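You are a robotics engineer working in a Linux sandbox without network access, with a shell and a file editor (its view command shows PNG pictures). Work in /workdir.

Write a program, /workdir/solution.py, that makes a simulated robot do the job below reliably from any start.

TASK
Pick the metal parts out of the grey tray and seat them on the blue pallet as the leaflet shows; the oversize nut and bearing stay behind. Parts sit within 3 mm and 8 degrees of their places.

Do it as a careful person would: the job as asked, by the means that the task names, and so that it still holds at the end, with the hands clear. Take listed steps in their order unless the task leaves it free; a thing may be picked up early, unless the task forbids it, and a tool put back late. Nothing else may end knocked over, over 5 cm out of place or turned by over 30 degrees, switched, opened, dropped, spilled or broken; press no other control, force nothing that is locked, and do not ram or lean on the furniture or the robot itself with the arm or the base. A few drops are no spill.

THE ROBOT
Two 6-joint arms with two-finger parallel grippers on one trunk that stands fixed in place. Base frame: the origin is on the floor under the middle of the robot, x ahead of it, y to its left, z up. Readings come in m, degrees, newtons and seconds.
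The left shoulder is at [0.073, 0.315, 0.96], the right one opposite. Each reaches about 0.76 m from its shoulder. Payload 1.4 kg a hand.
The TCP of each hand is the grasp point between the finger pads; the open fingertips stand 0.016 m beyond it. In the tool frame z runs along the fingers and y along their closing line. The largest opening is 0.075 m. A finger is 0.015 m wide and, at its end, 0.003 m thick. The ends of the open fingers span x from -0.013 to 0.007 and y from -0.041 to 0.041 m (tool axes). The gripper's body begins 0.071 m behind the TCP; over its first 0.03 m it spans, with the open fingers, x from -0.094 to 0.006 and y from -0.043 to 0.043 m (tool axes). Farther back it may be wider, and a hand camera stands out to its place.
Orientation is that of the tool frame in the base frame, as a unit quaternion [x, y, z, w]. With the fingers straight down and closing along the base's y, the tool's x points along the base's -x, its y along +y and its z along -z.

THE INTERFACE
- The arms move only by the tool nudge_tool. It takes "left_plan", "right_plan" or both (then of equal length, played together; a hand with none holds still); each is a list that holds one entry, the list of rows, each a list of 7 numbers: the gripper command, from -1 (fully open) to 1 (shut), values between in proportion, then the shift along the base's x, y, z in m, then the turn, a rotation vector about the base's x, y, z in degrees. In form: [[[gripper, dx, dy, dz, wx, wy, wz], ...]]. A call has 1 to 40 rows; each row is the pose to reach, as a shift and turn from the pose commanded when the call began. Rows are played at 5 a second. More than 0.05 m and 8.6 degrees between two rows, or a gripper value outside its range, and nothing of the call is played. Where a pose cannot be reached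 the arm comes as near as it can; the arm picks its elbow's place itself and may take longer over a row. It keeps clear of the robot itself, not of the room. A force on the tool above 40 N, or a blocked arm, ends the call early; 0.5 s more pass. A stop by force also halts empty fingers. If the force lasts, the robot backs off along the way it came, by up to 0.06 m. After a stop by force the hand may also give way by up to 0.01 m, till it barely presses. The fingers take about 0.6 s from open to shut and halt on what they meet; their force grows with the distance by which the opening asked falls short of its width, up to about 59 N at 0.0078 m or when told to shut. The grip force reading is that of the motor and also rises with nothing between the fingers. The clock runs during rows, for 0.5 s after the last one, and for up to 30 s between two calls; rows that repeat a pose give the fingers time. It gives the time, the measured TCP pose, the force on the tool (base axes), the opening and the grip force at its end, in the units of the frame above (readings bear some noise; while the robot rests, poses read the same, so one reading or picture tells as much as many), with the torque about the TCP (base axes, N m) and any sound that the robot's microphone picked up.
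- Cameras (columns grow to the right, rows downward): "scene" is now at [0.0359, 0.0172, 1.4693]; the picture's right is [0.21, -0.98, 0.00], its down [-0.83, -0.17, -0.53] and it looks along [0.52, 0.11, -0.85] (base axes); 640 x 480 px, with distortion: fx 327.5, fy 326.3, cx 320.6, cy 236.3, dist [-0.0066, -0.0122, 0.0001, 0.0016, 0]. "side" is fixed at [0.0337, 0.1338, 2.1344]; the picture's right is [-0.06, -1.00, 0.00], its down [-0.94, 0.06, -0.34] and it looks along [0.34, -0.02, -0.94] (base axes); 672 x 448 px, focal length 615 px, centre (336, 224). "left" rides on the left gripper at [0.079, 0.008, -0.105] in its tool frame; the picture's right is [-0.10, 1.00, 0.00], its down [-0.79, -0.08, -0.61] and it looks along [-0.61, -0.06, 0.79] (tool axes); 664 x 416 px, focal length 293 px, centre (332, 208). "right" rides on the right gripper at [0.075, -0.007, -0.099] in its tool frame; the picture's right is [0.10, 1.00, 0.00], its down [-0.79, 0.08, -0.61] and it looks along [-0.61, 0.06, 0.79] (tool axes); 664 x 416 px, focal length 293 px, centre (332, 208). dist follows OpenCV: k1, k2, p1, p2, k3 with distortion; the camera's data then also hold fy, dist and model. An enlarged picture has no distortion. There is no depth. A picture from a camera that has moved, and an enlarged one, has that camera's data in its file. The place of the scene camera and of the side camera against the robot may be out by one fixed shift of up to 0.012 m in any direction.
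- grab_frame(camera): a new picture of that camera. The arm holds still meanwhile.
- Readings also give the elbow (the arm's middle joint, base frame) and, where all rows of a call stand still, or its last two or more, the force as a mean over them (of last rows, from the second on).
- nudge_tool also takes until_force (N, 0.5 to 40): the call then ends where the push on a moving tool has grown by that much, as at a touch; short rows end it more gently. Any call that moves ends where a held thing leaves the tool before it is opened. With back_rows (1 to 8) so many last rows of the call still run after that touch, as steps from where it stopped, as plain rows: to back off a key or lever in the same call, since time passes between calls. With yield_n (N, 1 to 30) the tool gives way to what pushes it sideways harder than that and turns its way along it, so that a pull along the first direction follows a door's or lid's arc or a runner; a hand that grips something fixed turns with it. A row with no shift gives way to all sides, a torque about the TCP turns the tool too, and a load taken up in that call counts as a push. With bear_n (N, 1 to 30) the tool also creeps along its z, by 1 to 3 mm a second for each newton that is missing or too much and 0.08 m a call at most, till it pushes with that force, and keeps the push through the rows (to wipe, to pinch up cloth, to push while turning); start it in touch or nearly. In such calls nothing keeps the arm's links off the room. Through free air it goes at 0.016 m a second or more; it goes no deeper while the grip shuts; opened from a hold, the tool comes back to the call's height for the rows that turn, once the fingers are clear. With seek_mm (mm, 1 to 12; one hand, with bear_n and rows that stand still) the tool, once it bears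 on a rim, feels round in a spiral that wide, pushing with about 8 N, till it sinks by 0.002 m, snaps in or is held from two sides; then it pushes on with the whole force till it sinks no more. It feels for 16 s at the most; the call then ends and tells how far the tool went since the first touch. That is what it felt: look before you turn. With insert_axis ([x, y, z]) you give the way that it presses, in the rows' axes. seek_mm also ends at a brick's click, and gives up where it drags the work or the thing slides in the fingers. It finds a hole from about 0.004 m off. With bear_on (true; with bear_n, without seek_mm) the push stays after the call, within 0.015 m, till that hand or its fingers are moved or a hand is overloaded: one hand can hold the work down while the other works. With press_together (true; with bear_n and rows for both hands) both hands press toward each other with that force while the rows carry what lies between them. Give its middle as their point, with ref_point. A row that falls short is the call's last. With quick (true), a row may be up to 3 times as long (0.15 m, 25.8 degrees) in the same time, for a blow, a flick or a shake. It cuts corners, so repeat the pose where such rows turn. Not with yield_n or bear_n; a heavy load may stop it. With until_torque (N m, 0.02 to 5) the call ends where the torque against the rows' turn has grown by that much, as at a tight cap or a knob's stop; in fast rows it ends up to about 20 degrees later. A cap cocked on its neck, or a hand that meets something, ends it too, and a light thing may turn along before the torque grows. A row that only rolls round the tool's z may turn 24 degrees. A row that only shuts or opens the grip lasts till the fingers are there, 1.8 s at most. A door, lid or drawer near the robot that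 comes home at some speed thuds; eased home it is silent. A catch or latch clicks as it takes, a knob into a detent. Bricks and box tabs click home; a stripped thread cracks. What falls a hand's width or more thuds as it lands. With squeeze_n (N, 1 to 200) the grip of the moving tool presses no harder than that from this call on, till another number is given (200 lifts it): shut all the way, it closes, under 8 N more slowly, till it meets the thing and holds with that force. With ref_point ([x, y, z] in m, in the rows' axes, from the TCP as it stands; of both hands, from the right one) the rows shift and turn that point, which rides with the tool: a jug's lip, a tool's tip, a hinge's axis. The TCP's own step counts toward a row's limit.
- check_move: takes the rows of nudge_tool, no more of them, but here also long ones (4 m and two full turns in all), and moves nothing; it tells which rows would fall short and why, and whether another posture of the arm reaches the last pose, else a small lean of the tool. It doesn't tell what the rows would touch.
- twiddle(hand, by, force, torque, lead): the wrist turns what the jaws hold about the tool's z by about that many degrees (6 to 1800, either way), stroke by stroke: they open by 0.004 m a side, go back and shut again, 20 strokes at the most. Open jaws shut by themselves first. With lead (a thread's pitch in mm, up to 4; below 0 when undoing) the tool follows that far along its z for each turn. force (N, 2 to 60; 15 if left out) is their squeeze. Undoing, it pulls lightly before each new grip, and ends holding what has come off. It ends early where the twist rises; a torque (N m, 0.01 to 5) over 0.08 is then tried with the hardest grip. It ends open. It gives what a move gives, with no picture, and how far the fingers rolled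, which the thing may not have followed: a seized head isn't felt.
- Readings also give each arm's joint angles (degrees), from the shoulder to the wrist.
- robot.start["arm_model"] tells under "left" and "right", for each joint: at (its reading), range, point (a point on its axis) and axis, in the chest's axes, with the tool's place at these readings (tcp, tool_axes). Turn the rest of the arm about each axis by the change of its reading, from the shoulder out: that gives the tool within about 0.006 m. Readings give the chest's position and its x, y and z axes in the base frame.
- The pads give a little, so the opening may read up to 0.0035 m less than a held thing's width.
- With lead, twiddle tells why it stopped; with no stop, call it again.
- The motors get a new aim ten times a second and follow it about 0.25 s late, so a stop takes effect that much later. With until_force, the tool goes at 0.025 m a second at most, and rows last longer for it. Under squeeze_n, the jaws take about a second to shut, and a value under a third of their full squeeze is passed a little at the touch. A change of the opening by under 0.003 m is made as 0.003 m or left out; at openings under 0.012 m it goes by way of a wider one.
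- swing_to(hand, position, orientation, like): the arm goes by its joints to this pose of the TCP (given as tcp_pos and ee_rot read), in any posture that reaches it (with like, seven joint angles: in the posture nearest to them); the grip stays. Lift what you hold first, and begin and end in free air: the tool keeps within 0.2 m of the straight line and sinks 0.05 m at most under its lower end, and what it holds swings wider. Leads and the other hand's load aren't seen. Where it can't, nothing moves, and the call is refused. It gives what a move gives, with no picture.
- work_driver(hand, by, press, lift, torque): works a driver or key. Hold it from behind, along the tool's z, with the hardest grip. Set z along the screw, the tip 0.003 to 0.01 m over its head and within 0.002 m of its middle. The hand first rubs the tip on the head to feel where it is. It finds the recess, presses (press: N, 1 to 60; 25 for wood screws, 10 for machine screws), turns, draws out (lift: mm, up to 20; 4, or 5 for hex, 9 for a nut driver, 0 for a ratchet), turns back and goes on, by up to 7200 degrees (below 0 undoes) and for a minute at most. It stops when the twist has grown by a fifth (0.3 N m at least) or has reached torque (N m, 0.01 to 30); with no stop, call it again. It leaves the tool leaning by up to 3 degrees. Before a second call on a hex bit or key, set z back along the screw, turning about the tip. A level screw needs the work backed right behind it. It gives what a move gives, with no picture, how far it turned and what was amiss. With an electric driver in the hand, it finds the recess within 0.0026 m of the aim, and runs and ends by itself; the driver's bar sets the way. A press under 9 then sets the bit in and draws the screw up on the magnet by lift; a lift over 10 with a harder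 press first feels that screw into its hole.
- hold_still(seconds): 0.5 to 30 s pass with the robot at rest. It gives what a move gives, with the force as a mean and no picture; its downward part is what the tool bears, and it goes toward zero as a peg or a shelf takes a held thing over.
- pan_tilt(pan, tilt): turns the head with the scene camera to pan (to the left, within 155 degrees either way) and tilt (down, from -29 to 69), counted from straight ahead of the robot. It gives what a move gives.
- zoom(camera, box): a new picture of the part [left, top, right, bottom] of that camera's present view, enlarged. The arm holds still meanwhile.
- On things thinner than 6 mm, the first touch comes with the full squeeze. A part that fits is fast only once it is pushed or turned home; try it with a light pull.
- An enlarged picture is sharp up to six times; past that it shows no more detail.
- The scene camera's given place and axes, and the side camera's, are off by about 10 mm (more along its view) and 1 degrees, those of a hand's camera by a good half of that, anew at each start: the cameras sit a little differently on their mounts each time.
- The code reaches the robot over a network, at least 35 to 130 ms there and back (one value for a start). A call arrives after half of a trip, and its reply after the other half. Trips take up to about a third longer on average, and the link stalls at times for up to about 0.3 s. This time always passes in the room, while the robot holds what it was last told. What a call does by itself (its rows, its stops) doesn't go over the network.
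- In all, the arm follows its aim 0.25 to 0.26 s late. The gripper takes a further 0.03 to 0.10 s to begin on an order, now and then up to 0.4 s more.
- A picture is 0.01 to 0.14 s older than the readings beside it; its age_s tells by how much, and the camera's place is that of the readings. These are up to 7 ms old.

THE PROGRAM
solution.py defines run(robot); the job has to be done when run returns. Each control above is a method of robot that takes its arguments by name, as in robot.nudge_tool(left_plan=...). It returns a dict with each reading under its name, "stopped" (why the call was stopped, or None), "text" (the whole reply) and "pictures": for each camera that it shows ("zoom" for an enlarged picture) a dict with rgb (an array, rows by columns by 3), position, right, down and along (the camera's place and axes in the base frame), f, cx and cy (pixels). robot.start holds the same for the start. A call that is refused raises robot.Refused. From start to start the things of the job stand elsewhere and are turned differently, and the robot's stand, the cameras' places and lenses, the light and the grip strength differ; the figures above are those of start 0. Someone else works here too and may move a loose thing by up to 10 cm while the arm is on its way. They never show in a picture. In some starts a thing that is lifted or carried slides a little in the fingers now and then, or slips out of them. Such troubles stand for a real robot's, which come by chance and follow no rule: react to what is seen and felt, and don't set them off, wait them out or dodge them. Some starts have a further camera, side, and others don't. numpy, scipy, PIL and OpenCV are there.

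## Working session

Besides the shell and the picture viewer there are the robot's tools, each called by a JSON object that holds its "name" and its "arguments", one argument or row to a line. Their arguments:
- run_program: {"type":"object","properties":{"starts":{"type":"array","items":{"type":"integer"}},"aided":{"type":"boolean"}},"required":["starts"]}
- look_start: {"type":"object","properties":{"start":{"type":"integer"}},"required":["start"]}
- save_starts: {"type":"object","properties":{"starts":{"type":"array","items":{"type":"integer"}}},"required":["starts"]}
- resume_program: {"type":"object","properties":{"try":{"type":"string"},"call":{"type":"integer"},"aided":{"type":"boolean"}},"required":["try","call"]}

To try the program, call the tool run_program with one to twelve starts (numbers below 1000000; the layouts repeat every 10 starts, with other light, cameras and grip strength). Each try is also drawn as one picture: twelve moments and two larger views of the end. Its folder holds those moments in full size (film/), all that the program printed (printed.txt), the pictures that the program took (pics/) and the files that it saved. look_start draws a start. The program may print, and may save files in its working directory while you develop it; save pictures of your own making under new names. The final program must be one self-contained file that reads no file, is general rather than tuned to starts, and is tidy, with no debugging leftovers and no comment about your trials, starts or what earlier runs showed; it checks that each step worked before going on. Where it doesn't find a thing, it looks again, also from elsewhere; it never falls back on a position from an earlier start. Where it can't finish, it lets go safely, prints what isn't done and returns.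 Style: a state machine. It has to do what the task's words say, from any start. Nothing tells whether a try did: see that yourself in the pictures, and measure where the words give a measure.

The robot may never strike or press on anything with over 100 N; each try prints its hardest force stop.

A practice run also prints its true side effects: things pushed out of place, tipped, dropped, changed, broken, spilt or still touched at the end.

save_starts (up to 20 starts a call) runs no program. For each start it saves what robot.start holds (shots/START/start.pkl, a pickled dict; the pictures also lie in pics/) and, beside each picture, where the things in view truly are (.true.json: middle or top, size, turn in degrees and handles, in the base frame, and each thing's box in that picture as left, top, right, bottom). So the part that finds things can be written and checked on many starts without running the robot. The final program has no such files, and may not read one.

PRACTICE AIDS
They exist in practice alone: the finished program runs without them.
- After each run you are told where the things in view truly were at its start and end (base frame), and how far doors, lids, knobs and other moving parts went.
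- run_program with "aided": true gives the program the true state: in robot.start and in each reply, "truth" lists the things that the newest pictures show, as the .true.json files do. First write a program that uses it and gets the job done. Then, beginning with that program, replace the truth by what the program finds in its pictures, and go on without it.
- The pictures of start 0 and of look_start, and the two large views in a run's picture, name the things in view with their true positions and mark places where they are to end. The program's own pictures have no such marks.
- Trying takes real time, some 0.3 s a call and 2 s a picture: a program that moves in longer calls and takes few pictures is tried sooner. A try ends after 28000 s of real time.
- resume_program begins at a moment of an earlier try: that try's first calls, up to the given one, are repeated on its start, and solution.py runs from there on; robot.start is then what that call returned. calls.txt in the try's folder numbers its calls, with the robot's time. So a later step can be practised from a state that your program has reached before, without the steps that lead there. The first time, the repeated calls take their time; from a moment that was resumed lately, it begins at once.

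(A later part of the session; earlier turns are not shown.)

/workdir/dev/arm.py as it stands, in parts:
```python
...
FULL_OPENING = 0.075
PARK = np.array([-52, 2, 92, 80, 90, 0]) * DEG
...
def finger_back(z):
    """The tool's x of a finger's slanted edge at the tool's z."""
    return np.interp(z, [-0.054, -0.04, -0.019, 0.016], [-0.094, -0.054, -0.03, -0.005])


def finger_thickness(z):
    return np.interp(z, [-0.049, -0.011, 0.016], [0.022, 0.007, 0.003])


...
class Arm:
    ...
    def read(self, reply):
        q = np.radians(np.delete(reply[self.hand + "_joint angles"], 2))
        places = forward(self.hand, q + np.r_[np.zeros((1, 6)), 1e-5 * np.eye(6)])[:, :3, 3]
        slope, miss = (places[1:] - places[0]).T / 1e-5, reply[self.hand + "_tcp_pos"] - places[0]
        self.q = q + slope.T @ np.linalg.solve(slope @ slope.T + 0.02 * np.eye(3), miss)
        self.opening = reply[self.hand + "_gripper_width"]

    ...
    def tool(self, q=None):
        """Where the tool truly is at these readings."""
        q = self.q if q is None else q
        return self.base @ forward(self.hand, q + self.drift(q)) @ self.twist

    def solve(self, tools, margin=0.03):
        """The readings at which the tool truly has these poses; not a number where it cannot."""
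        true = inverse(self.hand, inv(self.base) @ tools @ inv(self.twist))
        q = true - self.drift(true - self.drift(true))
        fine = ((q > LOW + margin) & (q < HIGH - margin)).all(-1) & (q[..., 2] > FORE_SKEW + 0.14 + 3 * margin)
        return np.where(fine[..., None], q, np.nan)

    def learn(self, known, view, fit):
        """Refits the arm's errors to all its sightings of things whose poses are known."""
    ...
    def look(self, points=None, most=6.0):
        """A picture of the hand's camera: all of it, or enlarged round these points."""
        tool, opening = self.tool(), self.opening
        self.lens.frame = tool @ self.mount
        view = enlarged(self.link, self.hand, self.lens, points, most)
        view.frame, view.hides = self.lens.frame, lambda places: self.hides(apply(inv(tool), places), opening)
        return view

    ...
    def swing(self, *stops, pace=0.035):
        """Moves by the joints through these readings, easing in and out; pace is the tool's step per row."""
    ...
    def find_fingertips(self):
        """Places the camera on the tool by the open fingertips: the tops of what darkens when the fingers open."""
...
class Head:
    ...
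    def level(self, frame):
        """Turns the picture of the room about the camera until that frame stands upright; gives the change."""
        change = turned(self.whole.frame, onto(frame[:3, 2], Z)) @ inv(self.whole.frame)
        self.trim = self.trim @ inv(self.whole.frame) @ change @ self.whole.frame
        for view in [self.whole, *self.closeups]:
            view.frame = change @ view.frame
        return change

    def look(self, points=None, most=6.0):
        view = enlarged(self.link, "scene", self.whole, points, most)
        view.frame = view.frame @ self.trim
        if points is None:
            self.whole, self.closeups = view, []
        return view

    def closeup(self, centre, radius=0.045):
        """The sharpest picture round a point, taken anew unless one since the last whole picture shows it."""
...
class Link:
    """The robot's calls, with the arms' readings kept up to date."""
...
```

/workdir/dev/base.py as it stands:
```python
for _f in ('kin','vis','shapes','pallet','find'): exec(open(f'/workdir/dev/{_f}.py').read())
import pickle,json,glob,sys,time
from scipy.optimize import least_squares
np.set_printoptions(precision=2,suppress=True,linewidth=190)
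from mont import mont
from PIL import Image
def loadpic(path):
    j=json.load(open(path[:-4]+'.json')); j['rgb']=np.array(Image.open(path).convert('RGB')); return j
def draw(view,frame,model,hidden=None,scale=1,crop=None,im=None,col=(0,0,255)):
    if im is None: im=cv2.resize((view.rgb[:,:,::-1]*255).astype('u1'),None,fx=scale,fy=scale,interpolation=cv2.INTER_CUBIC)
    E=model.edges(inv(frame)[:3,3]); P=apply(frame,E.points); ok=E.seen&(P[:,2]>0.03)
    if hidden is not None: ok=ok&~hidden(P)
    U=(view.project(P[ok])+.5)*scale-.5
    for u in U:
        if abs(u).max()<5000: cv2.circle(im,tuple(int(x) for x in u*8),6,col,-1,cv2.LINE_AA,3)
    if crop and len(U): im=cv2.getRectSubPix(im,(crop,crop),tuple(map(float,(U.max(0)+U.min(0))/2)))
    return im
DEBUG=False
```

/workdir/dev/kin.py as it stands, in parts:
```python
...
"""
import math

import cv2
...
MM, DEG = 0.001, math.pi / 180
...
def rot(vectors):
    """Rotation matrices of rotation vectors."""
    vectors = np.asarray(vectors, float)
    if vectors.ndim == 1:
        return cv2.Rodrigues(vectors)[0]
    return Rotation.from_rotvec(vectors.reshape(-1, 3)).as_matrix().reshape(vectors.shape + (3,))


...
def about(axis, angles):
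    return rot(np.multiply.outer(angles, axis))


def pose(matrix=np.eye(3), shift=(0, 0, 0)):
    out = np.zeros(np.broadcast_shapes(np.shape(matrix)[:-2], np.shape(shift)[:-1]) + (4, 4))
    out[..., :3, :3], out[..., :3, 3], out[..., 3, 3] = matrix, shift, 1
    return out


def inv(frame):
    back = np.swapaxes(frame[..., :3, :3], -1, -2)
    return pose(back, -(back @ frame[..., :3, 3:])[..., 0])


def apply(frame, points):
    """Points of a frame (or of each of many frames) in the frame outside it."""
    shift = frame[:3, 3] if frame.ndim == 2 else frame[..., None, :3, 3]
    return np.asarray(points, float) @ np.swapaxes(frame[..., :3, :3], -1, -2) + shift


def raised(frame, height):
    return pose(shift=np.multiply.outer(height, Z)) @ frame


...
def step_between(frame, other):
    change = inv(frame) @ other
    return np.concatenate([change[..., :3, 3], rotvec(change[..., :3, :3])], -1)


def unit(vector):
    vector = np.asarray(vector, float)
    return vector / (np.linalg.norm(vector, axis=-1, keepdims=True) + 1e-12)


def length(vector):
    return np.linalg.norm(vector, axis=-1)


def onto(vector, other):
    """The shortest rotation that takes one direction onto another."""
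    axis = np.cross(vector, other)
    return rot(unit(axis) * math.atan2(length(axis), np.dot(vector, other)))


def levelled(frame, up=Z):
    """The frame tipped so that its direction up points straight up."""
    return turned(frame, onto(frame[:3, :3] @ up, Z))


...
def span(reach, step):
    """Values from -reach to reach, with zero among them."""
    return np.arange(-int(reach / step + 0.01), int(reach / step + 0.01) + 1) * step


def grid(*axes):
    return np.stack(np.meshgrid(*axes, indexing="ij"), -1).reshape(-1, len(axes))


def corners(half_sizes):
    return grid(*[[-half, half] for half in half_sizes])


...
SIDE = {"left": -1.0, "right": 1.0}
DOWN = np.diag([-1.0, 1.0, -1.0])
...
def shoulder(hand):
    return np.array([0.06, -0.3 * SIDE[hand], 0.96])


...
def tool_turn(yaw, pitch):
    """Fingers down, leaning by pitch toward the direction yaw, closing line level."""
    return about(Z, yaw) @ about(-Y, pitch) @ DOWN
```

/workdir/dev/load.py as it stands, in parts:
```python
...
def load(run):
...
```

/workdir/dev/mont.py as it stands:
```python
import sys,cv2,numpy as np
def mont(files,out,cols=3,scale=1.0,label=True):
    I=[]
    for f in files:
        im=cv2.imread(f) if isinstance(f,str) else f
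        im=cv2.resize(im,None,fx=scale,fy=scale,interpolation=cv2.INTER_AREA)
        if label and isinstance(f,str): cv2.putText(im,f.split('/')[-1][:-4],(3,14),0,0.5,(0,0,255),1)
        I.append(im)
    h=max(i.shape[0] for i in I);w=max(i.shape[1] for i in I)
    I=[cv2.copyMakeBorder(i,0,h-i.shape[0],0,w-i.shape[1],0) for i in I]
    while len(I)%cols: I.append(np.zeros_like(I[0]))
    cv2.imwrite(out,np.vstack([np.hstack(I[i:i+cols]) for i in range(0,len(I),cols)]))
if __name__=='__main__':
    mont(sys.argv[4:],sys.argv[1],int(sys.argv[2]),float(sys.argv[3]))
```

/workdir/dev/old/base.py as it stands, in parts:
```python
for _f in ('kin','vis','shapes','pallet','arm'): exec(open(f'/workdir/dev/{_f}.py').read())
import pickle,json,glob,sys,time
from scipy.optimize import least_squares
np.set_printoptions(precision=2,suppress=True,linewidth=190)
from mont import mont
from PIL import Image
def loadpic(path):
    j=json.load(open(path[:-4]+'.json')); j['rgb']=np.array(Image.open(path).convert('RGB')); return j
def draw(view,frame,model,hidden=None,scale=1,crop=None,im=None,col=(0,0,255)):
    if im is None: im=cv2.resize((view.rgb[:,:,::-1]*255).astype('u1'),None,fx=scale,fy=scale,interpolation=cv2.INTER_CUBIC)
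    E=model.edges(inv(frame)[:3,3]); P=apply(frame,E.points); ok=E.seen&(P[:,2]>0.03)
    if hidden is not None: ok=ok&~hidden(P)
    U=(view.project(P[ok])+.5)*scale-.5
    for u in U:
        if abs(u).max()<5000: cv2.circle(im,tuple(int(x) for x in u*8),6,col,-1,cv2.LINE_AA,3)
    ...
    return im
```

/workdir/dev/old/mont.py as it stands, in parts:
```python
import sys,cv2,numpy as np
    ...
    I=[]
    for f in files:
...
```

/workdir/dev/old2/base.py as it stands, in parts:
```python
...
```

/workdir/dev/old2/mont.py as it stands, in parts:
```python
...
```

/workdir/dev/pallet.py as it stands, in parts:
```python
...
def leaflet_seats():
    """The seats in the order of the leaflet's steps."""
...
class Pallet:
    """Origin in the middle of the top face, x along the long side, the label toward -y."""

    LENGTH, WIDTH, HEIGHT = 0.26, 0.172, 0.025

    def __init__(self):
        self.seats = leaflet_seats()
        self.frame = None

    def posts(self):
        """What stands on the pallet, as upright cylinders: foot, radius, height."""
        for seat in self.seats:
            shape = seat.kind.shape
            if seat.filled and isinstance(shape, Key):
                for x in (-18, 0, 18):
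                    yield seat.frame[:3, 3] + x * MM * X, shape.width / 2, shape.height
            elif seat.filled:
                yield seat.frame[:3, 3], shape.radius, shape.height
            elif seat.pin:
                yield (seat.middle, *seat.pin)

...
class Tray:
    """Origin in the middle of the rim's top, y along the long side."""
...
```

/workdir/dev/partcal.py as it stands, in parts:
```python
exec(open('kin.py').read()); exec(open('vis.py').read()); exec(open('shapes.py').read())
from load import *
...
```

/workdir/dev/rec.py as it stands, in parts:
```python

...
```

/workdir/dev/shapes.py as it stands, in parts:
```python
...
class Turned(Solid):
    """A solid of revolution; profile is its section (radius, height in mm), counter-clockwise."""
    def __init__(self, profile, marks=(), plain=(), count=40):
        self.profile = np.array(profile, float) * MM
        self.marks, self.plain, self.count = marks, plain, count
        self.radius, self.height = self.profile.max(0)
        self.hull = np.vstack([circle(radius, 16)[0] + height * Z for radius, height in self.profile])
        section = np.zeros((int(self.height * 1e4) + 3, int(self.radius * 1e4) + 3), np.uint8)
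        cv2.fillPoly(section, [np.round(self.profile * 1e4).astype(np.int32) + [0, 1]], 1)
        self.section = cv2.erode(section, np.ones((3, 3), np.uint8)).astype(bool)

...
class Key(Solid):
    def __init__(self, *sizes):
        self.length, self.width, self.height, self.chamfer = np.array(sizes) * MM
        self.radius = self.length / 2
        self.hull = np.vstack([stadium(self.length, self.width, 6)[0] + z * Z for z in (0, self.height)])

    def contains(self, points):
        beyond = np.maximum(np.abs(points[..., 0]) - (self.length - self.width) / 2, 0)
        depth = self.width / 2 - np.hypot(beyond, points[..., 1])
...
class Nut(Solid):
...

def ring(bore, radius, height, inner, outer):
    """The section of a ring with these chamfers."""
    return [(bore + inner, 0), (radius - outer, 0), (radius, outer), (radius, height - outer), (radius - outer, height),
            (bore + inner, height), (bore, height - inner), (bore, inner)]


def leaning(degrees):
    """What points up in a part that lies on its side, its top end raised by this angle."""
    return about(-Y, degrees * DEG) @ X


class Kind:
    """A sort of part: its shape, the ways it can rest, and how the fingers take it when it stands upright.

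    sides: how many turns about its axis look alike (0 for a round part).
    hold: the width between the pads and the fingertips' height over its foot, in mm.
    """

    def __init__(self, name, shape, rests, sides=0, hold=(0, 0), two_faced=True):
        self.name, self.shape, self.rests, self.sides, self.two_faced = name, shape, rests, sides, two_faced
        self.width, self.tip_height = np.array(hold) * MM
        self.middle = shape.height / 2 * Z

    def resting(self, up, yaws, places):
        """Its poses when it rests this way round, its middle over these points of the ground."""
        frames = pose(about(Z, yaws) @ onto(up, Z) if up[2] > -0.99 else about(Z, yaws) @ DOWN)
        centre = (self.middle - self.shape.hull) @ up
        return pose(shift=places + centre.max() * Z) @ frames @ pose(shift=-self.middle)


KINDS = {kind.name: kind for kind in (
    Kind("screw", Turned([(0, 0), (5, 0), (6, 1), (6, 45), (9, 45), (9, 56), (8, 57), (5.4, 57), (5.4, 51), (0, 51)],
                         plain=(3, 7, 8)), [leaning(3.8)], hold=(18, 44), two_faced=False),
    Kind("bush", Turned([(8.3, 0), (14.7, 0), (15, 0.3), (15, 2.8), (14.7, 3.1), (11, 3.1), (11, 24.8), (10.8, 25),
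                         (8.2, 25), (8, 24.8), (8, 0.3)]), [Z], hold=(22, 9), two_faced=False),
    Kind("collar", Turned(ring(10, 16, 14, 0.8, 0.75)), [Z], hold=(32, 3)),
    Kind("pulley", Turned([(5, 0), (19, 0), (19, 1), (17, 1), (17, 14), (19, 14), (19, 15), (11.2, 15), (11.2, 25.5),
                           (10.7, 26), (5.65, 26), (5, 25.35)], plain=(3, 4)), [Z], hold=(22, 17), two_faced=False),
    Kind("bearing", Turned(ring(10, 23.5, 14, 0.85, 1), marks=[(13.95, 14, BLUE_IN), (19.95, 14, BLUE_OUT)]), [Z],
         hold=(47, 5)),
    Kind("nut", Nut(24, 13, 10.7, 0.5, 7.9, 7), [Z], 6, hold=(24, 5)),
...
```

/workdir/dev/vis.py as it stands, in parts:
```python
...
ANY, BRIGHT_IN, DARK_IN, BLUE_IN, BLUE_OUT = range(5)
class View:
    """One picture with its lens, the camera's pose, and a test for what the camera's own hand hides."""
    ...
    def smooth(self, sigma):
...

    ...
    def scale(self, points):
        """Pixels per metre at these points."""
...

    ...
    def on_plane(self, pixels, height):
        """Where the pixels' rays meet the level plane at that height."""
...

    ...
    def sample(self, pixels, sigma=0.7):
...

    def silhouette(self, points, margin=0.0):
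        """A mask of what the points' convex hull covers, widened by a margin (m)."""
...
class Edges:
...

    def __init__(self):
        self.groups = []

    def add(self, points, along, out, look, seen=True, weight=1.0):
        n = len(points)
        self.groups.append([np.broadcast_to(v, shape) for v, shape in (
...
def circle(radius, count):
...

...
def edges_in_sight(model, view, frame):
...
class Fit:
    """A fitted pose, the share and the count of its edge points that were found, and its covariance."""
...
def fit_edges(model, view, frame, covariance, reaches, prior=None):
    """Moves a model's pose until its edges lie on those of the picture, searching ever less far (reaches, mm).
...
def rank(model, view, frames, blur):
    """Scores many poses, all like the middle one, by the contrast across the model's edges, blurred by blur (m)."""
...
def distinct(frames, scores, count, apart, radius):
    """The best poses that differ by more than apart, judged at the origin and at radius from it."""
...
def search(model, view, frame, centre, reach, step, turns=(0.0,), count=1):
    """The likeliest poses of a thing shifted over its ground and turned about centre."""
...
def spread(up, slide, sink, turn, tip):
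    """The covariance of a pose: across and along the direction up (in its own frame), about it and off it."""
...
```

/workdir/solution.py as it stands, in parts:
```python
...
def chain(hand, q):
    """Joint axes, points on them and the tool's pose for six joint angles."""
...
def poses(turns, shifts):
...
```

```bash
cd /workdir/dev; python - <<'EOF'
s=open('shapes.py').read()
s=s.replace('''        self.hull = np.vstack([circle(radius, 16)[0] + height * Z for radius, height in self.profile])
''','''        rings = [circle(radius, 16)[0] + height * Z for radius, height in self.profile]
        self.hull, self.pieces = np.vstack(rings), [np.vstack(pair) for pair in zip(rings, rings[1:])]
''')
s=s.replace('''for z in (0, self.height)])

    def contains''','''for z in (0, self.height)])
        self.pieces = [self.hull]

    def contains''')
a=s.index('\n\ndef ring(')
s=s[:a]+'''
def ring(bore, radius, height, inner, outer):
    """The section of a ring with these chamfers."""
    return [(bore + inner, 0), (radius - outer, 0), (radius, outer), (radius, height - outer), (radius - outer, height),
            (bore + inner, height), (bore, height - inner), (bore, inner)]


def leaning(degrees):
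    """What points up in a part that lies on its side, its top end raised by this angle."""
    return about(-Y, degrees * DEG) @ X


class Kind:
    """A sort of part.

    count: how many of it the kit has. rests: the directions in it that can point up when it lies still.
    sides: how many turns about its axis look alike (0 for a round part). hue: its green over its red, None for steel.
    hold: the width between the pads and the fingertips' height over its foot, in mm.
    """

    def __init__(self, name, count, shape, rests, sides=0, hue=None, hold=(0, 0)):
        self.name, self.count, self.shape, self.rests, self.sides, self.hue = name, count, shape, rests, sides, hue
        self.width, self.tip_height = np.array(hold) * MM
        self.middle = shape.height / 2 * Z

    def resting(self, up, yaws, places):
        """Its poses when it rests this way round, its middle over these points of the ground."""
        frames = pose(about(Z, yaws) @ (onto(up, Z) if up[2] > -0.99 else DOWN))
        return pose(shift=places + ((self.middle - self.shape.hull) @ up).max() * Z) @ frames @ pose(shift=-self.middle)


KINDS = {kind.name: kind for kind in (
    Kind("screw", 2, Turned([(0, 0), (5, 0), (6, 1), (6, 45), (9, 45), (9, 56), (8, 57), (5.4, 57), (5.4, 51), (0, 51)],
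                            plain=(3, 7, 8)), [leaning(3.8)], hold=(18, 44)),
    Kind("bush", 2, Turned([(8.3, 0), (14.7, 0), (15, 0.3), (15, 2.8), (14.7, 3.1), (11, 3.1), (11, 24.8), (10.8, 25),
                            (8.2, 25), (8, 24.8), (8, 0.3)]), [Z], hue=0.57, hold=(22, 9)),
    Kind("collar", 2, Turned(ring(10, 16, 14, 0.8, 0.75)), [Z], hue=0.88, hold=(32, 3)),
    Kind("pulley", 1, Turned([(5, 0), (19, 0), (19, 1), (17, 1), (17, 14), (19, 14), (19, 15), (11.2, 15), (11.2, 25.5),
                              (10.7, 26), (5.65, 26), (5, 25.35)], plain=(3, 4)), [Z], hold=(22, 17)),
    Kind("bearing", 1, Turned(ring(10, 23.5, 14, 0.85, 1), marks=[(13.95, 14, BLUE_IN), (19.95, 14, BLUE_OUT)]), [Z],
         hue=0.36, hold=(47, 5)),
    Kind("nut", 2, Nut(24, 13, 10.7, 0.5, 7.9, 7), [Z], 6, hold=(24, 5)),
    Kind("key", 2, Key(56, 20, 12, 0.6), [Z], 2, hold=(20, 4.5)),
    Kind("oversize nut", 1, Nut(32, 18, 14.8, 0.53, 10.9, 9.6), [Z], 6),
    Kind("oversize bearing", 1, Turned(ring(15, 27.5, 13, 1, 1), marks=[(19, 13, BRIGHT_IN), (24, 13, DARK_IN)]), [Z]))}


class Part:
    """A part with its pose; ground is what it rests on."""

    def __init__(self, kind, frame, ground=None):
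        self.kind, self.frame, self.ground = kind, frame, ground

    @property
    def middle(self):
        return apply(self.frame, self.kind.middle)

    @property
    def up(self):
        return self.frame[2, :3]

    def edges(self, eye):
        """Its edges; on steel, those that face the ground mirror it and do not show."""
        edges = self.kind.shape.edges(eye)
        if self.ground and self.kind.hue is None:
            edges.seen = edges.seen & (edges.out @ self.up > -0.3)
        return edges

    def cover(self, view, margin=0.0):
        return np.any([view.silhouette(apply(self.frame, piece), margin) for piece in self.kind.shape.pieces], 0)
'''
open('shapes.py','w').write(s)
s=open('pallet.py').read()
s=s.replace('''    def __init__(self):
        self.seats = leaflet_seats()
        self.frame = None
''','''    def __init__(self):
        self.seats = leaflet_seats()
        self.frame = self.view = None
        self.box = corners([self.LENGTH / 2, self.WIDTH / 2, self.HEIGHT / 2]) - self.HEIGHT / 2 * Z
''')
s=s.replace('''    def __init__(self):
        self.frame = None
''','''    def __init__(self):
        self.frame = self.view = None
        self.box = corners([*np.divide(self.OUTER, 2), self.HEIGHT / 2]) - self.HEIGHT / 2 * Z
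''')
s=s.replace("    LENGTH, WIDTH, HEIGHT = 0.26, 0.172, 0.025\n","    LENGTH, WIDTH, HEIGHT = 0.26, 0.172, 0.025\n")
open('pallet.py','w').write(s)
EOF
cat > find.py <<'EOF'

# ---------------------------------------------------------------- finding things in pictures

def disc(radius):
    return cv2.getStructuringElement(cv2.MORPH_ELLIPSE, (2 * int(round(radius)) + 1,) * 2)


def opened(mask, radius):
    return cv2.morphologyEx(mask.astype(np.uint8), cv2.MORPH_OPEN, disc(radius)).astype(bool)


def colours(view):
    return cv2.GaussianBlur(view.rgb, (0, 0), 1).transpose(2, 0, 1)


def tint(view):
    """Each pixel's colour, whatever its brightness: the logarithms of red and green over blue."""
    light = np.log(view.smooth(1.0) + 0.004)
    return light[..., :2] - light[..., 2:]


def blue_mask(view):
    red, green, blue = colours(view)
    return (blue - red > 0.42 * blue) & (blue > green) & (blue > 0.15)


def warm_mask(view):
    """Bronze, brass and the red seal."""
    red, _, blue = colours(view)
    return (red - blue > 0.6 * red) & (red > 0.15)


def wood_mask(view, wood):
    """The pixels that have the table's colour, lit or in shade."""
    red, green = (tint(view) - np.log(wood[:2] / wood[2])).transpose(2, 0, 1)
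    return (np.abs(red) < 0.45) & (np.abs(green - 0.55 * red) < 0.16) & (view.smooth(1.0)[..., 0] > 0.25 * wood[0])


def patches(mask, scale, least=70e-6):
    """The mask's patches of at least that area (square metres), largest first; scale is in pixels per metre."""
    mask = cv2.morphologyEx(opened(mask, 1.1 * MM * scale).astype(np.uint8), cv2.MORPH_CLOSE, disc(3 * MM * scale))
    _, labels, stats, _ = cv2.connectedComponentsWithStats(mask)
    areas = stats[1:, cv2.CC_STAT_AREA]
    return [labels == label + 1 for label in np.argsort(-areas) if areas[label] > least * scale ** 2]


def footprint(view, patch, height):
    """The middle, the long side and the heading of a patch that lies at this height."""
    flat = view.on_plane(np.argwhere(patch)[:, ::-1], height)[:, :2]
    middle, sides, angle = cv2.minAreaRect(flat.astype(np.float32))
    return np.array([*middle, height]), sorted(sides), (angle + (90 if sides[1] > sides[0] else 0)) * DEG


def pallet_guesses(view, height=None):
    """The pallet's rough pose, from the largest blue patch; without a height, its size tells how far off it is."""
    eye = view.frame[:3, 3]
    for patch in patches(blue_mask(view), 1 / MM)[:1]:
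        middle, sides, yaw = footprint(view, patch, eye[2] - 1)
        drop = (Pallet.LENGTH + Pallet.WIDTH + 0.012) / sum(sides) if height is None else eye[2] - height
        yield pose(rot(yaw * Z), eye + drop * (middle - eye))


def tray_guesses(view, height, wood):
    """Rough poses of the tray: a bright rim with dark inside it and the table round it."""
    cell, xs, ys = 6 * MM, np.arange(0.0, 1.1, 6 * MM), np.arange(-0.9, 0.9, 6 * MM)
    pixels = view.pixels(grid(xs, ys, [height])).reshape(len(xs), len(ys), 2).astype(np.float32)
    bright = np.log(view.sample(pixels, 1.0).mean(-1) + 0.01)
    table = cv2.remap(wood_mask(view, wood).astype(np.float32), pixels[..., 0], pixels[..., 1], cv2.INTER_NEAREST)
    found = []
    for yaw in np.arange(-90, 90, 3) * DEG:
        local = np.abs(grid(span(0.3, cell), span(0.3, cell), [0]) @ rot(yaw * Z))[:, :2]
        beyond = (local - np.array(Tray.OUTER) / 2).max(1).reshape(len(span(0.3, cell)), -1)
        rim, inside, round_it = (band / band.sum() for band in (
            (beyond > -0.014) & (beyond < 0), (beyond > -0.04) & (beyond < -0.016), (beyond > 0.003) & (beyond < 0.03)))
        score = cv2.filter2D(bright, -1, rim - inside) + cv2.filter2D(table, -1, round_it - rim - inside)
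        row, column = np.unravel_index(score.argmax(), score.shape)
        found.append((score.max(), pose(rot(yaw * Z), [xs[row], ys[column], height])))
    scores, frames = (np.array(column) for column in zip(*found))
    yield from distinct(frames, scores, 3, 0.03, 0.2)


def fit_large(thing, view, starts, covariance):
    """The best fit of the pallet or the tray from these rough poses."""
    fits = [fit_edges(thing, view, start, covariance, [9, 6, 4, 3, 2, 1.5, 1, 0.8]) for start in starts]
    return max(fits, key=lambda fit: fit.count, default=Fit(thing.frame))


def refit(part, view, reach, turn=0.0, sink=0.7 * MM, tip=0.01):
    """The best fit of a part within a reach (m) and a turn of its supposed pose."""
    turns = span(turn, 10 * DEG) if part.kind.sides or part.up[2] < 0.9 else [0.0]
    covariance = spread(part.up, 5 * MM, sink, 0.3, tip)
    fits = [fit_edges(part, view, start, covariance, [2.5, 1.5, 1])
            for start in search(part, view, part.frame, part.middle, reach, 2 * MM, turns, 2)]
    return max(fits, key=lambda fit: fit.count, default=Fit(part.frame))


def colour_match(kind, view, mask):
    """How well the colour under a mask suits a kind, from 0 to 1."""
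    warm = warm_mask(view) & mask
    if warm.sum() < 0.15 * mask.sum():
        return 1.0 if kind.hue is None else 0.3
    red, green, _ = colours(view)
    return 0.3 + 0.7 * math.exp(-((np.median(green[warm] / red[warm]) - (kind.hue or 2)) / 0.2) ** 2)


def identify(view, patch, ground, kinds):
    """The part that explains a patch of the picture best, or None."""
    middle, sides, heading = footprint(view, patch, ground.height + 10 * MM)
    light = np.sqrt(view.smooth(1.0).max(-1)) * patch
    best, best_score = None, 0.25
    for kind in kinds:
        size, match = max(2 * kind.shape.radius, kind.shape.height), colour_match(kind, view, patch)
        if not 0.6 * size < sides[1] < size + 0.04 or match < 0.4:
            continue
        for up in kind.rests:
            for yaw in (heading, heading + math.pi) if abs(up[2]) < 0.9 else (heading,):
                part = Part(kind, kind.resting(up, yaw, middle - 10 * MM * Z), ground)
                fit = refit(part, view, 10 * MM, 10 * DEG if size > 0.05 else 30 * DEG if up[2] > 0.9 else 90 * DEG)
                part.frame = fit.frame
                cover = part.cover(view, 0.5 * MM)
                explained, filled = light[cover].sum() / light.sum(), patch[cover].sum() / max(cover.sum(), 1)
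                score = match * fit.share * explained ** 2 * min(1, 2 * filled)
                if DEBUG: print('      ', kind.name, np.round([match, fit.share, explained, filled, score], 2))
                if score > best_score:
                    best, best_score = part, score
    return best


class Ground:
    """A level face that parts can rest on; things(view) masks what on it is not the face itself."""

    def __init__(self, name, things):
        self.name, self.things, self.height = name, things, None


class Scene:
    """What is known of the table and the things on it, in the head camera's levelled frame."""

    def __init__(self, head):
        self.head, self.pallet, self.tray = head, Pallet(), Tray()
        self.foam, self.deck, self.table = (Ground("tray", self.on_foam), Ground("pallet", self.on_deck),
                                            Ground("table", self.on_table))
        self.parts, self.lumps = [], []
        self.wood = self.bare = self.tall = None

    def survey(self, hands):
        """Looks at everything anew; hands are the outlines of the parked grippers. Tells whether it found enough."""
        whole, first = self.head.look(), self.table.height is None
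        if not self.locate(self.pallet, pallet_guesses(whole, self.deck.height), first):
            return False
        box = apply(self.pallet.frame, self.pallet.box)
        self.wood = np.median(whole.smooth(1.0)[whole.silhouette(box, 0.04) & ~whole.silhouette(box, 0.01)], 0) + 0.004
        rim = self.pallet.frame[2, 3] - Pallet.HEIGHT + Tray.HEIGHT if first else self.tray.frame[2, 3]
        if not self.locate(self.tray, tray_guesses(whole, rim, self.wood), first):
            return False
        if first:
            change = self.head.level(self.tray.frame)
            for thing in (self.pallet, self.tray):
                thing.frame, thing.view.frame = levelled(change @ thing.frame), whole.frame
            self.foam.height, self.deck.height = self.tray.frame[2, 3] - Tray.DEPTH, self.pallet.frame[2, 3]
            self.table.height = (self.tray.frame[2, 3] - Tray.HEIGHT + self.deck.height - Pallet.HEIGHT) / 2
        self.map_table(whole, hands)
        self.find_parts()
        return True

    def locate(self, thing, guesses, first):
        """Finds the pallet or the tray: where it was, or else near one of the guesses."""
        covariance = spread(Z, 0.03, 0.03, 0.1, 0.1) if first else spread(Z, 0.03, 0.1 * MM, 0.1, 0.0005)
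        for guess in itertools.chain([] if first else [thing.frame], guesses):
            thing.view = self.head.look(apply(guess, thing.box * [1.1, 1.1, 1]))
            fit = fit_large(thing, thing.view, [guess] + [guess @ pose(rot(math.pi * Z))] * (guess is not thing.frame),
                            covariance)
            if DEBUG: print('  locate', type(thing).__name__, round(fit.share, 2))
            if fit.share > 0.65:
                thing.frame = fit.frame if first else levelled(fit.frame)
                return True
        return False

    def fixtures(self, view, margin):
        """A mask of the tray and of the pallet with all that can stand on it."""
        pallet = self.pallet.box + np.outer(self.pallet.box[:, 2] == 0, 0.015 * Z)
        return np.any([view.silhouette(apply(self.tray.frame, self.tray.box), margin),
                       view.silhouette(apply(self.pallet.frame, pallet), margin),
                       *(part.cover(view, margin) for part in self.pallet.seated())], 0)

    def map_table(self, whole, hands):
        """Finds the table's outline, its bare places, and what stands tall on it."""
        fixtures = self.fixtures(whole, 6 * MM)
        wood = wood_mask(whole, self.wood)
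        top = patches(opened(wood, 2) | fixtures, 1 / MM)[0]
        self.outline = whole.on_plane(cv2.convexHull(np.argwhere(top & wood)[:, ::-1])[:, 0], self.table.height)
        other = whole.silhouette(self.outline) & ~top & ~np.any([whole.silhouette(hand, 0.04) for hand in hands], 0)
        self.bare, self.tall = top & wood & ~fixtures, opened(other, 0.04 * whole.scale(self.pallet.frame[:3, 3]))
        self.tall = cv2.dilate(self.tall.astype(np.uint8), disc(12)).astype(bool) & other

    def on_foam(self, view):
        region = view.silhouette(self.tray.outline(Tray.FOAM, Tray.DEPTH, -3 * MM))
        region &= view.silhouette(self.tray.outline(Tray.INNER, 0, -2 * MM))
        light = view.smooth(1.5).max(-1)
        return region & ((light > 2.6 * np.median(light[region]) + 0.004) | warm_mask(view)) if region.any() else region

    def on_deck(self, view):
        region = view.silhouette(apply(self.pallet.frame, self.pallet.box * [0.98, 0.97, 0]))
        for hull in self.pallet.features():
            region &= ~view.silhouette(hull, 1.5 * MM)
        return region & ~blue_mask(view)

    def on_table(self, view):
        region = view.silhouette(self.outline) & ~self.fixtures(view, 3 * MM)
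        return region & ~wood_mask(view, self.wood)

    def missing(self):
        """The kinds of which fewer parts are known than the kit has."""
        known = [part.kind for part in self.parts + self.pallet.seated()]
        return [kind for kind in KINDS.values() if known.count(kind) < kind.count]

    def still_there(self, part):
        views = {self.foam: self.tray.view, self.deck: self.pallet.view}
        view = views.get(part.ground) or self.head.closeup(part.middle)
        fit = refit(part, view, 4 * MM)
        part.frame = fit.frame
        cover = part.cover(view)
        things = part.ground.things(view) & cover
        return fit.share > 0.4 and things.sum() > 0.2 * cover.sum() and colour_match(part.kind, view, things) > 0.4

    def find_parts(self):
        self.parts, self.lumps = [part for part in self.parts if self.still_there(part)], []
        for ground, view in ((self.foam, self.tray.view), (self.deck, self.pallet.view), (self.table, self.head.whole)):
            if self.missing():
                self.sweep(ground, view)

    def strays(self, ground, view, place):
        """The patches on a ground that no known part explains."""
        mask = ground.things(view)
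        for part in self.parts:
            mask &= ~part.cover(view, 2.5 * MM)
        return patches(mask, view.scale(place))

    def sweep(self, ground, view):
        """Takes a close look at each stray patch on a ground."""
        for patch in self.strays(ground, view, self.tray.frame[:3, 3]):
            middle, sides, _ = footprint(view, patch, ground.height + 10 * MM)
            if sides[1] > 0.12 or sides[0] < 6 * MM or any(length(part.middle - middle) < 0.02 for part in self.parts):
                continue
            close = self.head.closeup(middle)
            near = close.silhouette(middle + circle(sides[1] / 2, 8)[0])
            sharp = max(self.strays(ground, close, middle), key=lambda mask: (mask & near).sum(), default=~near)
            part = identify(close, sharp, ground, self.missing()) if (sharp & near).any() else None
            (self.parts if part else self.lumps).append(part or (middle, sides[1] / 2))
EOF
python - <<'EOF'
s=open('/workdir/dev/pallet.py').read()
s=s.replace('''    def posts(self):''','''    def seated(self):
        return [Part(seat.kind, self.frame @ seat.frame) for seat in self.seats if seat.filled]

    def features(self):
        """Outlines, in the room, of all that belongs on the blue face: label, pins, holes and seated parts."""
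        yield apply(self.frame, corners([55 * MM, 5.5 * MM, 0]) - 78 * MM * Y)
        for seat in self.seats:
            if seat.filled:
                yield apply(self.frame @ seat.frame, seat.kind.shape.hull)
            elif seat.pin or seat.entry > 10 * MM:
                radius, height = seat.pin or (8 * MM, 0)
                yield apply(self.frame, seat.middle + np.vstack([circle(radius, 12)[0] + z * Z for z in (0, height)]))

    def posts(self):''')
open('/workdir/dev/pallet.py','w').write(s)
s=open('/workdir/dev/kin.py').read()
s=s.replace("import math\n","import itertools\nimport math\n")
open('/workdir/dev/kin.py','w').write(s)
EOF
cat > plan.py <<'EOF'

# ---------------------------------------------------------------- room for the hands

def hand_points(arm, opening):
    """Points on the fingers, the gripper's body and the camera, in the tool's frame."""
    points = []
    for z in np.array([16, 10, 3, -5, -13, -21, -30, -40, -54]) * MM:
        xs = np.linspace(finger_back(z), 0.007, int((0.007 - finger_back(z)) / 0.011) + 2)
        points.append(grid(xs, np.outer([-1, 1], opening / 2 + np.array([0, finger_thickness(z)])).ravel(), [z]))
    body = grid(np.linspace(-0.094, 0.006, 8), np.linspace(-0.052, 0.052, 8), [-0.065])
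    wall = body[(np.abs(body[:, 0] + 0.044) > 0.049) | (np.abs(body[:, 1]) > 0.051)]
    lens = arm.mount[:3, 3]
    points += [body, *(wall - back * Z for back in (0.03, 0.065, 0.11)),
               apply(arm.mount, grid(*[[-0.014, 0, 0.014]] * 2, [0.002, -0.026])),
               np.linspace(lens, [0, lens[1], -0.12], 6)[1:]]
    return np.vstack(points)


class Relief:
    """The heights of all that stands on the table, widened by several margins."""

    CELL, CORNER, SHAPE = 2 * MM, np.array([0.0, -0.8]), (450, 800)
    MARGINS = np.array([2, 4, 6, 10, 14, 24, 44]) * MM

    def __init__(self, scene, without=()):
        table, pallet, tray, whole = scene.table.height, scene.pallet, scene.tray, scene.head.whole
        self.places = grid(*(np.arange(count) for count in self.SHAPE)).reshape(*self.SHAPE, 2) * self.CELL + self.CORNER
        pixels = whole.pixels(np.dstack([self.places, np.full(self.SHAPE, table)])).astype(np.float32)
        self.bare, tall = (cv2.remap(mask.astype(np.uint8), pixels, None, cv2.INTER_NEAREST) for mask in (scene.bare, scene.tall))
        self.heights = (table + 0.3 * tall).astype(np.float32)
        self.paint(tray.outline(Tray.OUTER), tray.frame[2, 3])
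        self.paint(tray.outline(Tray.FOAM), scene.foam.height, 1)
        self.paint(apply(pallet.frame, pallet.box), scene.deck.height)
        for seat in pallet.seats:
            if seat.pin and seat not in without:
                self.paint(apply(pallet.frame, seat.middle + circle(seat.pin[0], 12)[0]), scene.deck.height + seat.pin[1])
        for middle, radius in scene.lumps:
            self.paint(middle + circle(radius, 12)[0], middle[2] + 0.02)
        for part in scene.parts + pallet.seated():
            if part not in without:
                for piece in sorted(apply(part.frame, np.array(part.kind.shape.pieces)), key=lambda p: p[:, 2].max()):
                    self.paint(piece, piece[:, 2].max())
        self.widened = np.dstack([cv2.dilate(self.heights, disc(margin / self.CELL)) for margin in self.MARGINS])

    def paint(self, points, height, bare=0):
        outline = cv2.convexHull(np.round((points[:, :2] - self.CORNER)[:, ::-1] / self.CELL * 8).astype(np.int32))
        cv2.fillConvexPoly(self.heights, outline, float(height), cv2.LINE_8, 3)
        cv2.fillConvexPoly(self.bare, outline, bare, cv2.LINE_8, 3)

    def clearance(self, tools, points):
        """The margin that points of the tool keep in each pose; the fingertips need theirs only sideways."""
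        places = apply(tools.astype(np.float32), points)
        cells = np.clip((places[..., :2] - self.CORNER) / self.CELL + 0.5, 0, np.array(self.SHAPE) - 1).astype(int)
        above = np.clip((0.01 - points[:, 2:]) / 0.03, 0, 1) * self.MARGINS
        clear = (self.widened[cells[..., 0], cells[..., 1]] + above.astype(np.float32) < places[..., 2:]).all(-2)
        return np.r_[0, self.MARGINS][clear.sum(-1)]


def perch(arm, tool, height):
    """Readings for the tool raised to a height, and drawn toward the shoulder as far as that needs; or None."""
    inward = unit((shoulder(arm.hand) - tool[:3, 3]) * [1, 1, 0])
    tools = pose(shift=np.outer([0, 0.01, 0.02, 0.035, 0.05, 0.08], inward)) @ raised(tool, max(0, height - tool[2, 3]))
    return next((q for q in arm.solve(tools) if not np.isnan(q[0])), None)


def route(arm, relief, goal, points, wanted=14 * MM):
    """The stops of the lowest way to these readings that keeps the tool's points clear, or None."""
    ends = arm.tool(np.array([arm.q, goal]))
    best, best_cost = None, 50.0
    for rise in (0, 0.02, 0.04, 0.07, 0.1, 0.14, 0.18):
        stops = [perch(arm, end, ends[:, 2, 3].min() + rise) for end in ends] if rise else []
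        if any(stop is None for stop in stops):
            continue
        stops = [arm.q, *stops, goal]
        way = np.concatenate([np.linspace(a, b, int(np.abs(b - a).max() / 0.03) + 2) for a, b in zip(stops, stops[1:])])
        tools = arm.tool(way)
        places = apply(tools, points[[0, -1]])
        away = np.minimum(length((places - places[0])[..., :2]).max(1), length((places - places[-1])[..., :2]).max(1))
        need = np.minimum(wanted, 0.5 * away)
        room = relief.clearance(tools, points + 0.0 * Z)
        cost = rise + 100 * np.maximum(1 - (room + 1e-4) / (need + 1e-4), 0).max() ** 2
        if cost < best_cost:
            best, best_cost = stops[1:], cost
    return best


def viewpoints(arm, relief, thing, count):
    """Readings, as unlike each other as they can be, from which the hand's camera sees the middle of a thing."""
    dice = np.random.default_rng(0)
    heading = math.atan2(*(thing.frame[:3, 3] - shoulder(arm.hand))[1::-1])
    yaw, pitch, roll, far, across, below = dice.uniform([-1.9, -0.3, -0.5, 0.2, -0.35, -0.5], [1.9, 0.3, 0.5, 0.4, 0.35, -0.1],
                                                        (1500, 6)).T
    turn = about(Z, heading) @ about(-Y, pitch + 0.2) @ about(X, roll) @ about(Z, yaw) @ DOWN @ arm.mount[:3, :3]
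    sight = (turn @ unit(np.c_[across, below, 1 + 0 * far])[..., None])[..., 0]
    tools = pose(turn, thing.frame[:3, 3] - far[:, None] * sight) @ inv(arm.mount)
    qs = arm.solve(tools, 0.08)
    fine = ~np.isnan(qs[:, 0]) & (sight[:, 2] < -0.6) & (tools[:, 2, 3] < thing.frame[2, 3] + 0.25)
    fine &= (qs[:, 0] > -0.7) & (tools[:, 1, 3] * SIDE[arm.hand] < 0.1)
    qs, tools = qs[fine], tools[fine]
    room = relief.clearance(raised(tools, -0.045), hand_points(arm, FULL_OPENING))
    qs, tools = qs[room > 0.04], tools[room > 0.04]
    chosen = [np.argmin(np.abs(qs[:, 5]) + np.abs(qs[:, 4] - math.pi / 2) - 5 * tools[:, 2, 3])] if len(qs) else []
    while 0 < len(chosen) < count:
        chosen.append(length((qs[:, None] - qs[chosen]) * [1.5, 1.5, 1.5, 1, 1, 0.5]).min(1).argmax())
    return list(qs[chosen])
EOF
cat > exp5.py <<'EOF'
DEBUG=False
def run(robot):
    link=Link(robot); scene=Scene(link.head)
    for arm in link.arms:
        arm.swing(np.array([-25,-5,88,55,90,0])*DEG); ok=arm.find_fingertips(); arm.swing(PARK)
        if not ok: print('tips failed',arm.hand)
    link.head.turn(0,55)
    hands=lambda:[apply(a.tool(),hand_points(a,a.opening)) for a in link.arms]
    t=_time.process_time(); print(scene.survey(hands()),round(_time.process_time()-t,1),[k.name for k in scene.missing()],len(scene.lumps),'table',round(scene.tray.frame[2,3]-.117,4),round(scene.deck.height-.025,4))
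    relief=Relief(scene); cv2.imwrite('relief.png',np.clip((relief.heights-.7)*1200,0,255).astype('u1')[::-1,::-1])
    for arm,thing,other in zip(link.arms,(scene.tray,scene.pallet),(scene.pallet,scene.tray)):
        out=[]
        for q in viewpoints(arm,relief,thing,7):
            stops=route(arm,relief,q,hand_points(arm,.075),.044)
            if stops is None: out.append('no route'); continue
            arm.swing(*stops); view=arm.look(apply(thing.frame,thing.box*[1.3,1.3,1]))
            reach=9 if len(arm.sightings)<2 else 4
            turns=pose(view.frame[:3,:3]@rot(grid(span(reach,.9),span(reach,.9),[-4,0,4])*DEG)@view.frame[:3,:3].T,view.frame[:3,3])@pose(shift=-view.frame[:3,3])@thing.frame
            fit=fit_large(thing,view,distinct(turns,rank(thing,view,turns,3*MM),3,.012,.1),spread(Z,.03,.03,.1,.1))
            st=step_between(thing.frame,fit.frame); out.append('%.2f/%.1f/%.1f'%(fit.share,length(st[:3])*1e3,length(st[3:])/DEG))
            REC.notes.append(('cal',arm.hand,arm.q,fit.share,inv(view.frame)@fit.frame))
            if fit.share>.5: arm.learn(thing.frame,view,fit)
        print(arm.hand,*out)
        T=pose(tool_turn(-SIDE[arm.hand]*-.6,.15),[.4,0,.95]); T[:3,3]+=.3*(other.frame[:3,3]-T[:3,3])*[0,1,0]
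        arm.swing(*route(arm,relief,arm.solve(T),hand_points(arm,.075),.044)); view=arm.look()
        fit=fit_large(other,view,[other.frame],spread(Z,.03,.03,.1,.1)); st=step_between(other.frame,fit.frame); print('   cross',round(fit.share,2),st[:3]*1e3,st[3:]/DEG)
        arm.swing(*route(arm,relief,PARK,hand_points(arm,.075),.044))
    t=_time.process_time(); n=len(REC.log); print(scene.survey(hands()),round(_time.process_time()-t,1),len(REC.log)-n,[k.name for k in scene.missing()])
    REC.notes.append(('scene',scene.pallet.frame,scene.tray.frame,[(p.kind.name,p.frame) for p in scene.parts],scene.bare,scene.tall,link.head.whole.frame,[(a.errors,a.mount) for a in link.arms]))
EOF
cat > build.sh <<'EOF'
#!/bin/bash
cd /workdir/dev; cat kin.py vis.py shapes.py pallet.py arm.py find.py plan.py ${1:-job.py} rec.py > ../solution.py; python -m py_compile ../solution.py && wc -l ../solution.py
EOF
chmod +x build.sh; ./build.sh exp5.py
```

```text
1405 ../solution.py
```

{"name": "run_program", "arguments": {
  "starts": [0]
}}

```text
start 0: the program crashed; ended at 69 s after 40 calls; force stops 0; side effects: none; picture: runs/013_start0/film.png
truly, at the start (base frame, m): kit pallet middle [0.513, -0.117, 0.761], turned -43.0 degrees; cap screw middle [0.521, 0.417, 0.812], turned 16.0 degrees; cap screw middle [0.548, 0.193, 0.812], turned -7.0 degrees; bronze bush middle [0.594, 0.44, 0.817], turned -82.0 degrees; bronze bush middle [0.543, 0.267, 0.817], turned -82.0 degrees; shaft collar middle [0.627, 0.182, 0.811], turned 118.0 degrees; shaft collar middle [0.469, 0.294, 0.811], turned -7.0 degrees; toothed pulley middle [0.527, 0.338, 0.817], turned -82.0 degrees; ball bearing middle [0.454, 0.358, 0.811], turned -82.0 degrees; steel nut middle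 [0.615, 0.312, 0.811], turned -68.0 degrees; steel nut middle [0.439, 0.421, 0.811], turned -41.0 degrees; parallel key middle [0.597, 0.37, 0.81], turned -20.0 degrees; parallel key middle [0.481, 0.17, 0.81], turned 22.0 degrees; oversize nut middle [0.462, 0.234, 0.813], turned -62.0 degrees; grey picking tray middle [0.53, 0.302, 0.799], turned 8.0 degrees
truly, at the end (base frame, m): kit pallet middle [0.513, -0.117, 0.761], turned -43.0 degrees; cap screw middle [0.521, 0.417, 0.812], turned 16.0 degrees; cap screw middle [0.548, 0.193, 0.812], turned -7.0 degrees; bronze bush middle [0.594, 0.44, 0.817], turned -82.0 degrees; bronze bush middle [0.543, 0.267, 0.817], turned -82.0 degrees; shaft collar middle [0.627, 0.182, 0.811], turned 118.0 degrees; shaft collar middle [0.469, 0.294, 0.811], turned -7.0 degrees; toothed pulley middle [0.527, 0.338, 0.817], turned -82.0 degrees; ball bearing middle [0.454, 0.358, 0.811], turned -82.0 degrees; steel nut middle [0.615, 0.312, 0.811], turned -68.0 degrees; steel nut middle [0.439, 0.421, 0.811], turned -41.0 degrees; parallel key middle [0.597, 0.37, 0.81], turned -20.0 degrees; parallel key middle [0.481, 0.17, 0.81], turned 22.0 degrees; oversize nut middle [0.462, 0.234, 0.813], turned -62.0 degrees; oversize bearing middle [0.61, 0.246, 0.811], turned -82.0 degrees; grey picking tray middle [0.53, 0.302, 0.799], turned 8.0 degrees
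True 4.8 [] 0 table 0.7623 0.7607
left 0.52/40.8/5.4 0.54/11.8/5.2 0.45/14.4/3.6 0.78/41.3/4.2 0.97/26.3/0.9 0.73/3.6/2.6 0.39/24.4/2.7
real 47 cpu 7
Traceback (most recent call last):
  File "solution.py", line 1403, in run
    try: _run(REC)
         ~~~~^^^^^
  File "solution.py", line 1379, in run
    arm.swing(*route(arm,relief,arm.solve(T),hand_points(arm,.075),.044)); view=arm.look()
               ~~~~~^^^^^^^^^^^^^^^^^^^^^^^^^^^^^^^^^^^^^^^^^^^^^^^^^^^^
  File "solution.py", line 1324, in route
    way = np.concatenate([np.linspace(a, b, int(np.abs(b - a).max() / 0.03) + 2) for a, b in zip(stops, stops[1:])])
                                            ~~~^^^^^^^^^^^^^^^^^^^^^^^^^^^^
ValueError: cannot convert float NaN to integer
```

```bash
cd /workdir/dev; export OMP_NUM_THREADS=1; sed -i "s/for _f in ('kin','vis','shapes','pallet','find')/for _f in ('kin','vis','shapes','pallet','arm','find','plan')/" base.py; python - <<'EOF'
s=open('base.py').read()
a=s.index('def draw'); 
s=s[:a]+'''def draw(view,frame,model,scale=1,crop=None,im=None,col=(0,0,255)):
    if im is None: im=cv2.resize((view.rgb[:,:,::-1]*255).astype('u1'),None,fx=scale,fy=scale,interpolation=cv2.INTER_CUBIC)
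    E=edges_in_sight(model,view,frame); P=apply(frame,E.points)
    U=(view.pixels(P[E.seen])+.5)*scale-.5
    for u in U:
        if abs(u).max()<5000: cv2.circle(im,tuple(int(x) for x in u*8),6,col,-1,cv2.LINE_AA,3)
    if crop and len(U): im=cv2.getRectSubPix(im,(crop,crop),tuple(map(float,(U.max(0)+U.min(0))/2)))
    return im
DEBUG=False
'''
open('base.py','w').write(s)
EOF
ls ../runs/013_start0/pics | grep png | tr '\n' ' '; python - <<'EOF'
exec(open('base.py').read())
R=pickle.load(open('../runs/013_start0/rec.pkl','rb')); P=sorted(glob.glob('../runs/013_start0/pics/*.png'))[-7:]
ims=[]
for p,n in zip(P,R['notes']):
    v=View(loadpic(p)); ims.append(draw(v,v.frame@n[4],Tray())); print(np.degrees(n[2]))
ims.append(cv2.imread('../runs/013_start0/relief.png')[:416,70:734])
mont(ims,'/tmp/a.png',2,1)
EOF
```

```text
000_left.png 000_right.png 000_scene.png 000_side.png 003_zoom.png 006_zoom.png 011_zoom.png 013_zoom.png 017_scene.png 018_zoom.png 019_zoom.png 020_zoom.png 021_zoom.png 022_zoom.png 023_zoom.png 024_zoom.png 025_zoom.png 026_zoom.png 029_left.png 031_zoom.png 035_left.png 039_left.png 041_left.png 045_left.png 047_left.png [-8.57 18.92 66.92 71.5  85.79 -1.  ]
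[ 39.73  -8.71 105.05  74.27 122.5  -40.3 ]
[ -1.77 -18.5  113.68  59.49  77.48 105.  ]
[-16.25 -11.42 111.57  60.98  75.33 -98.4 ]
[ 22.79  45.33  45.87  81.14 114.3  -71.11]
[-32.92  12.81  97.09  65.09  54.81  62.9 ]
[ 10.51  44.03  39.53  83.32 102.1   74.  ]
```

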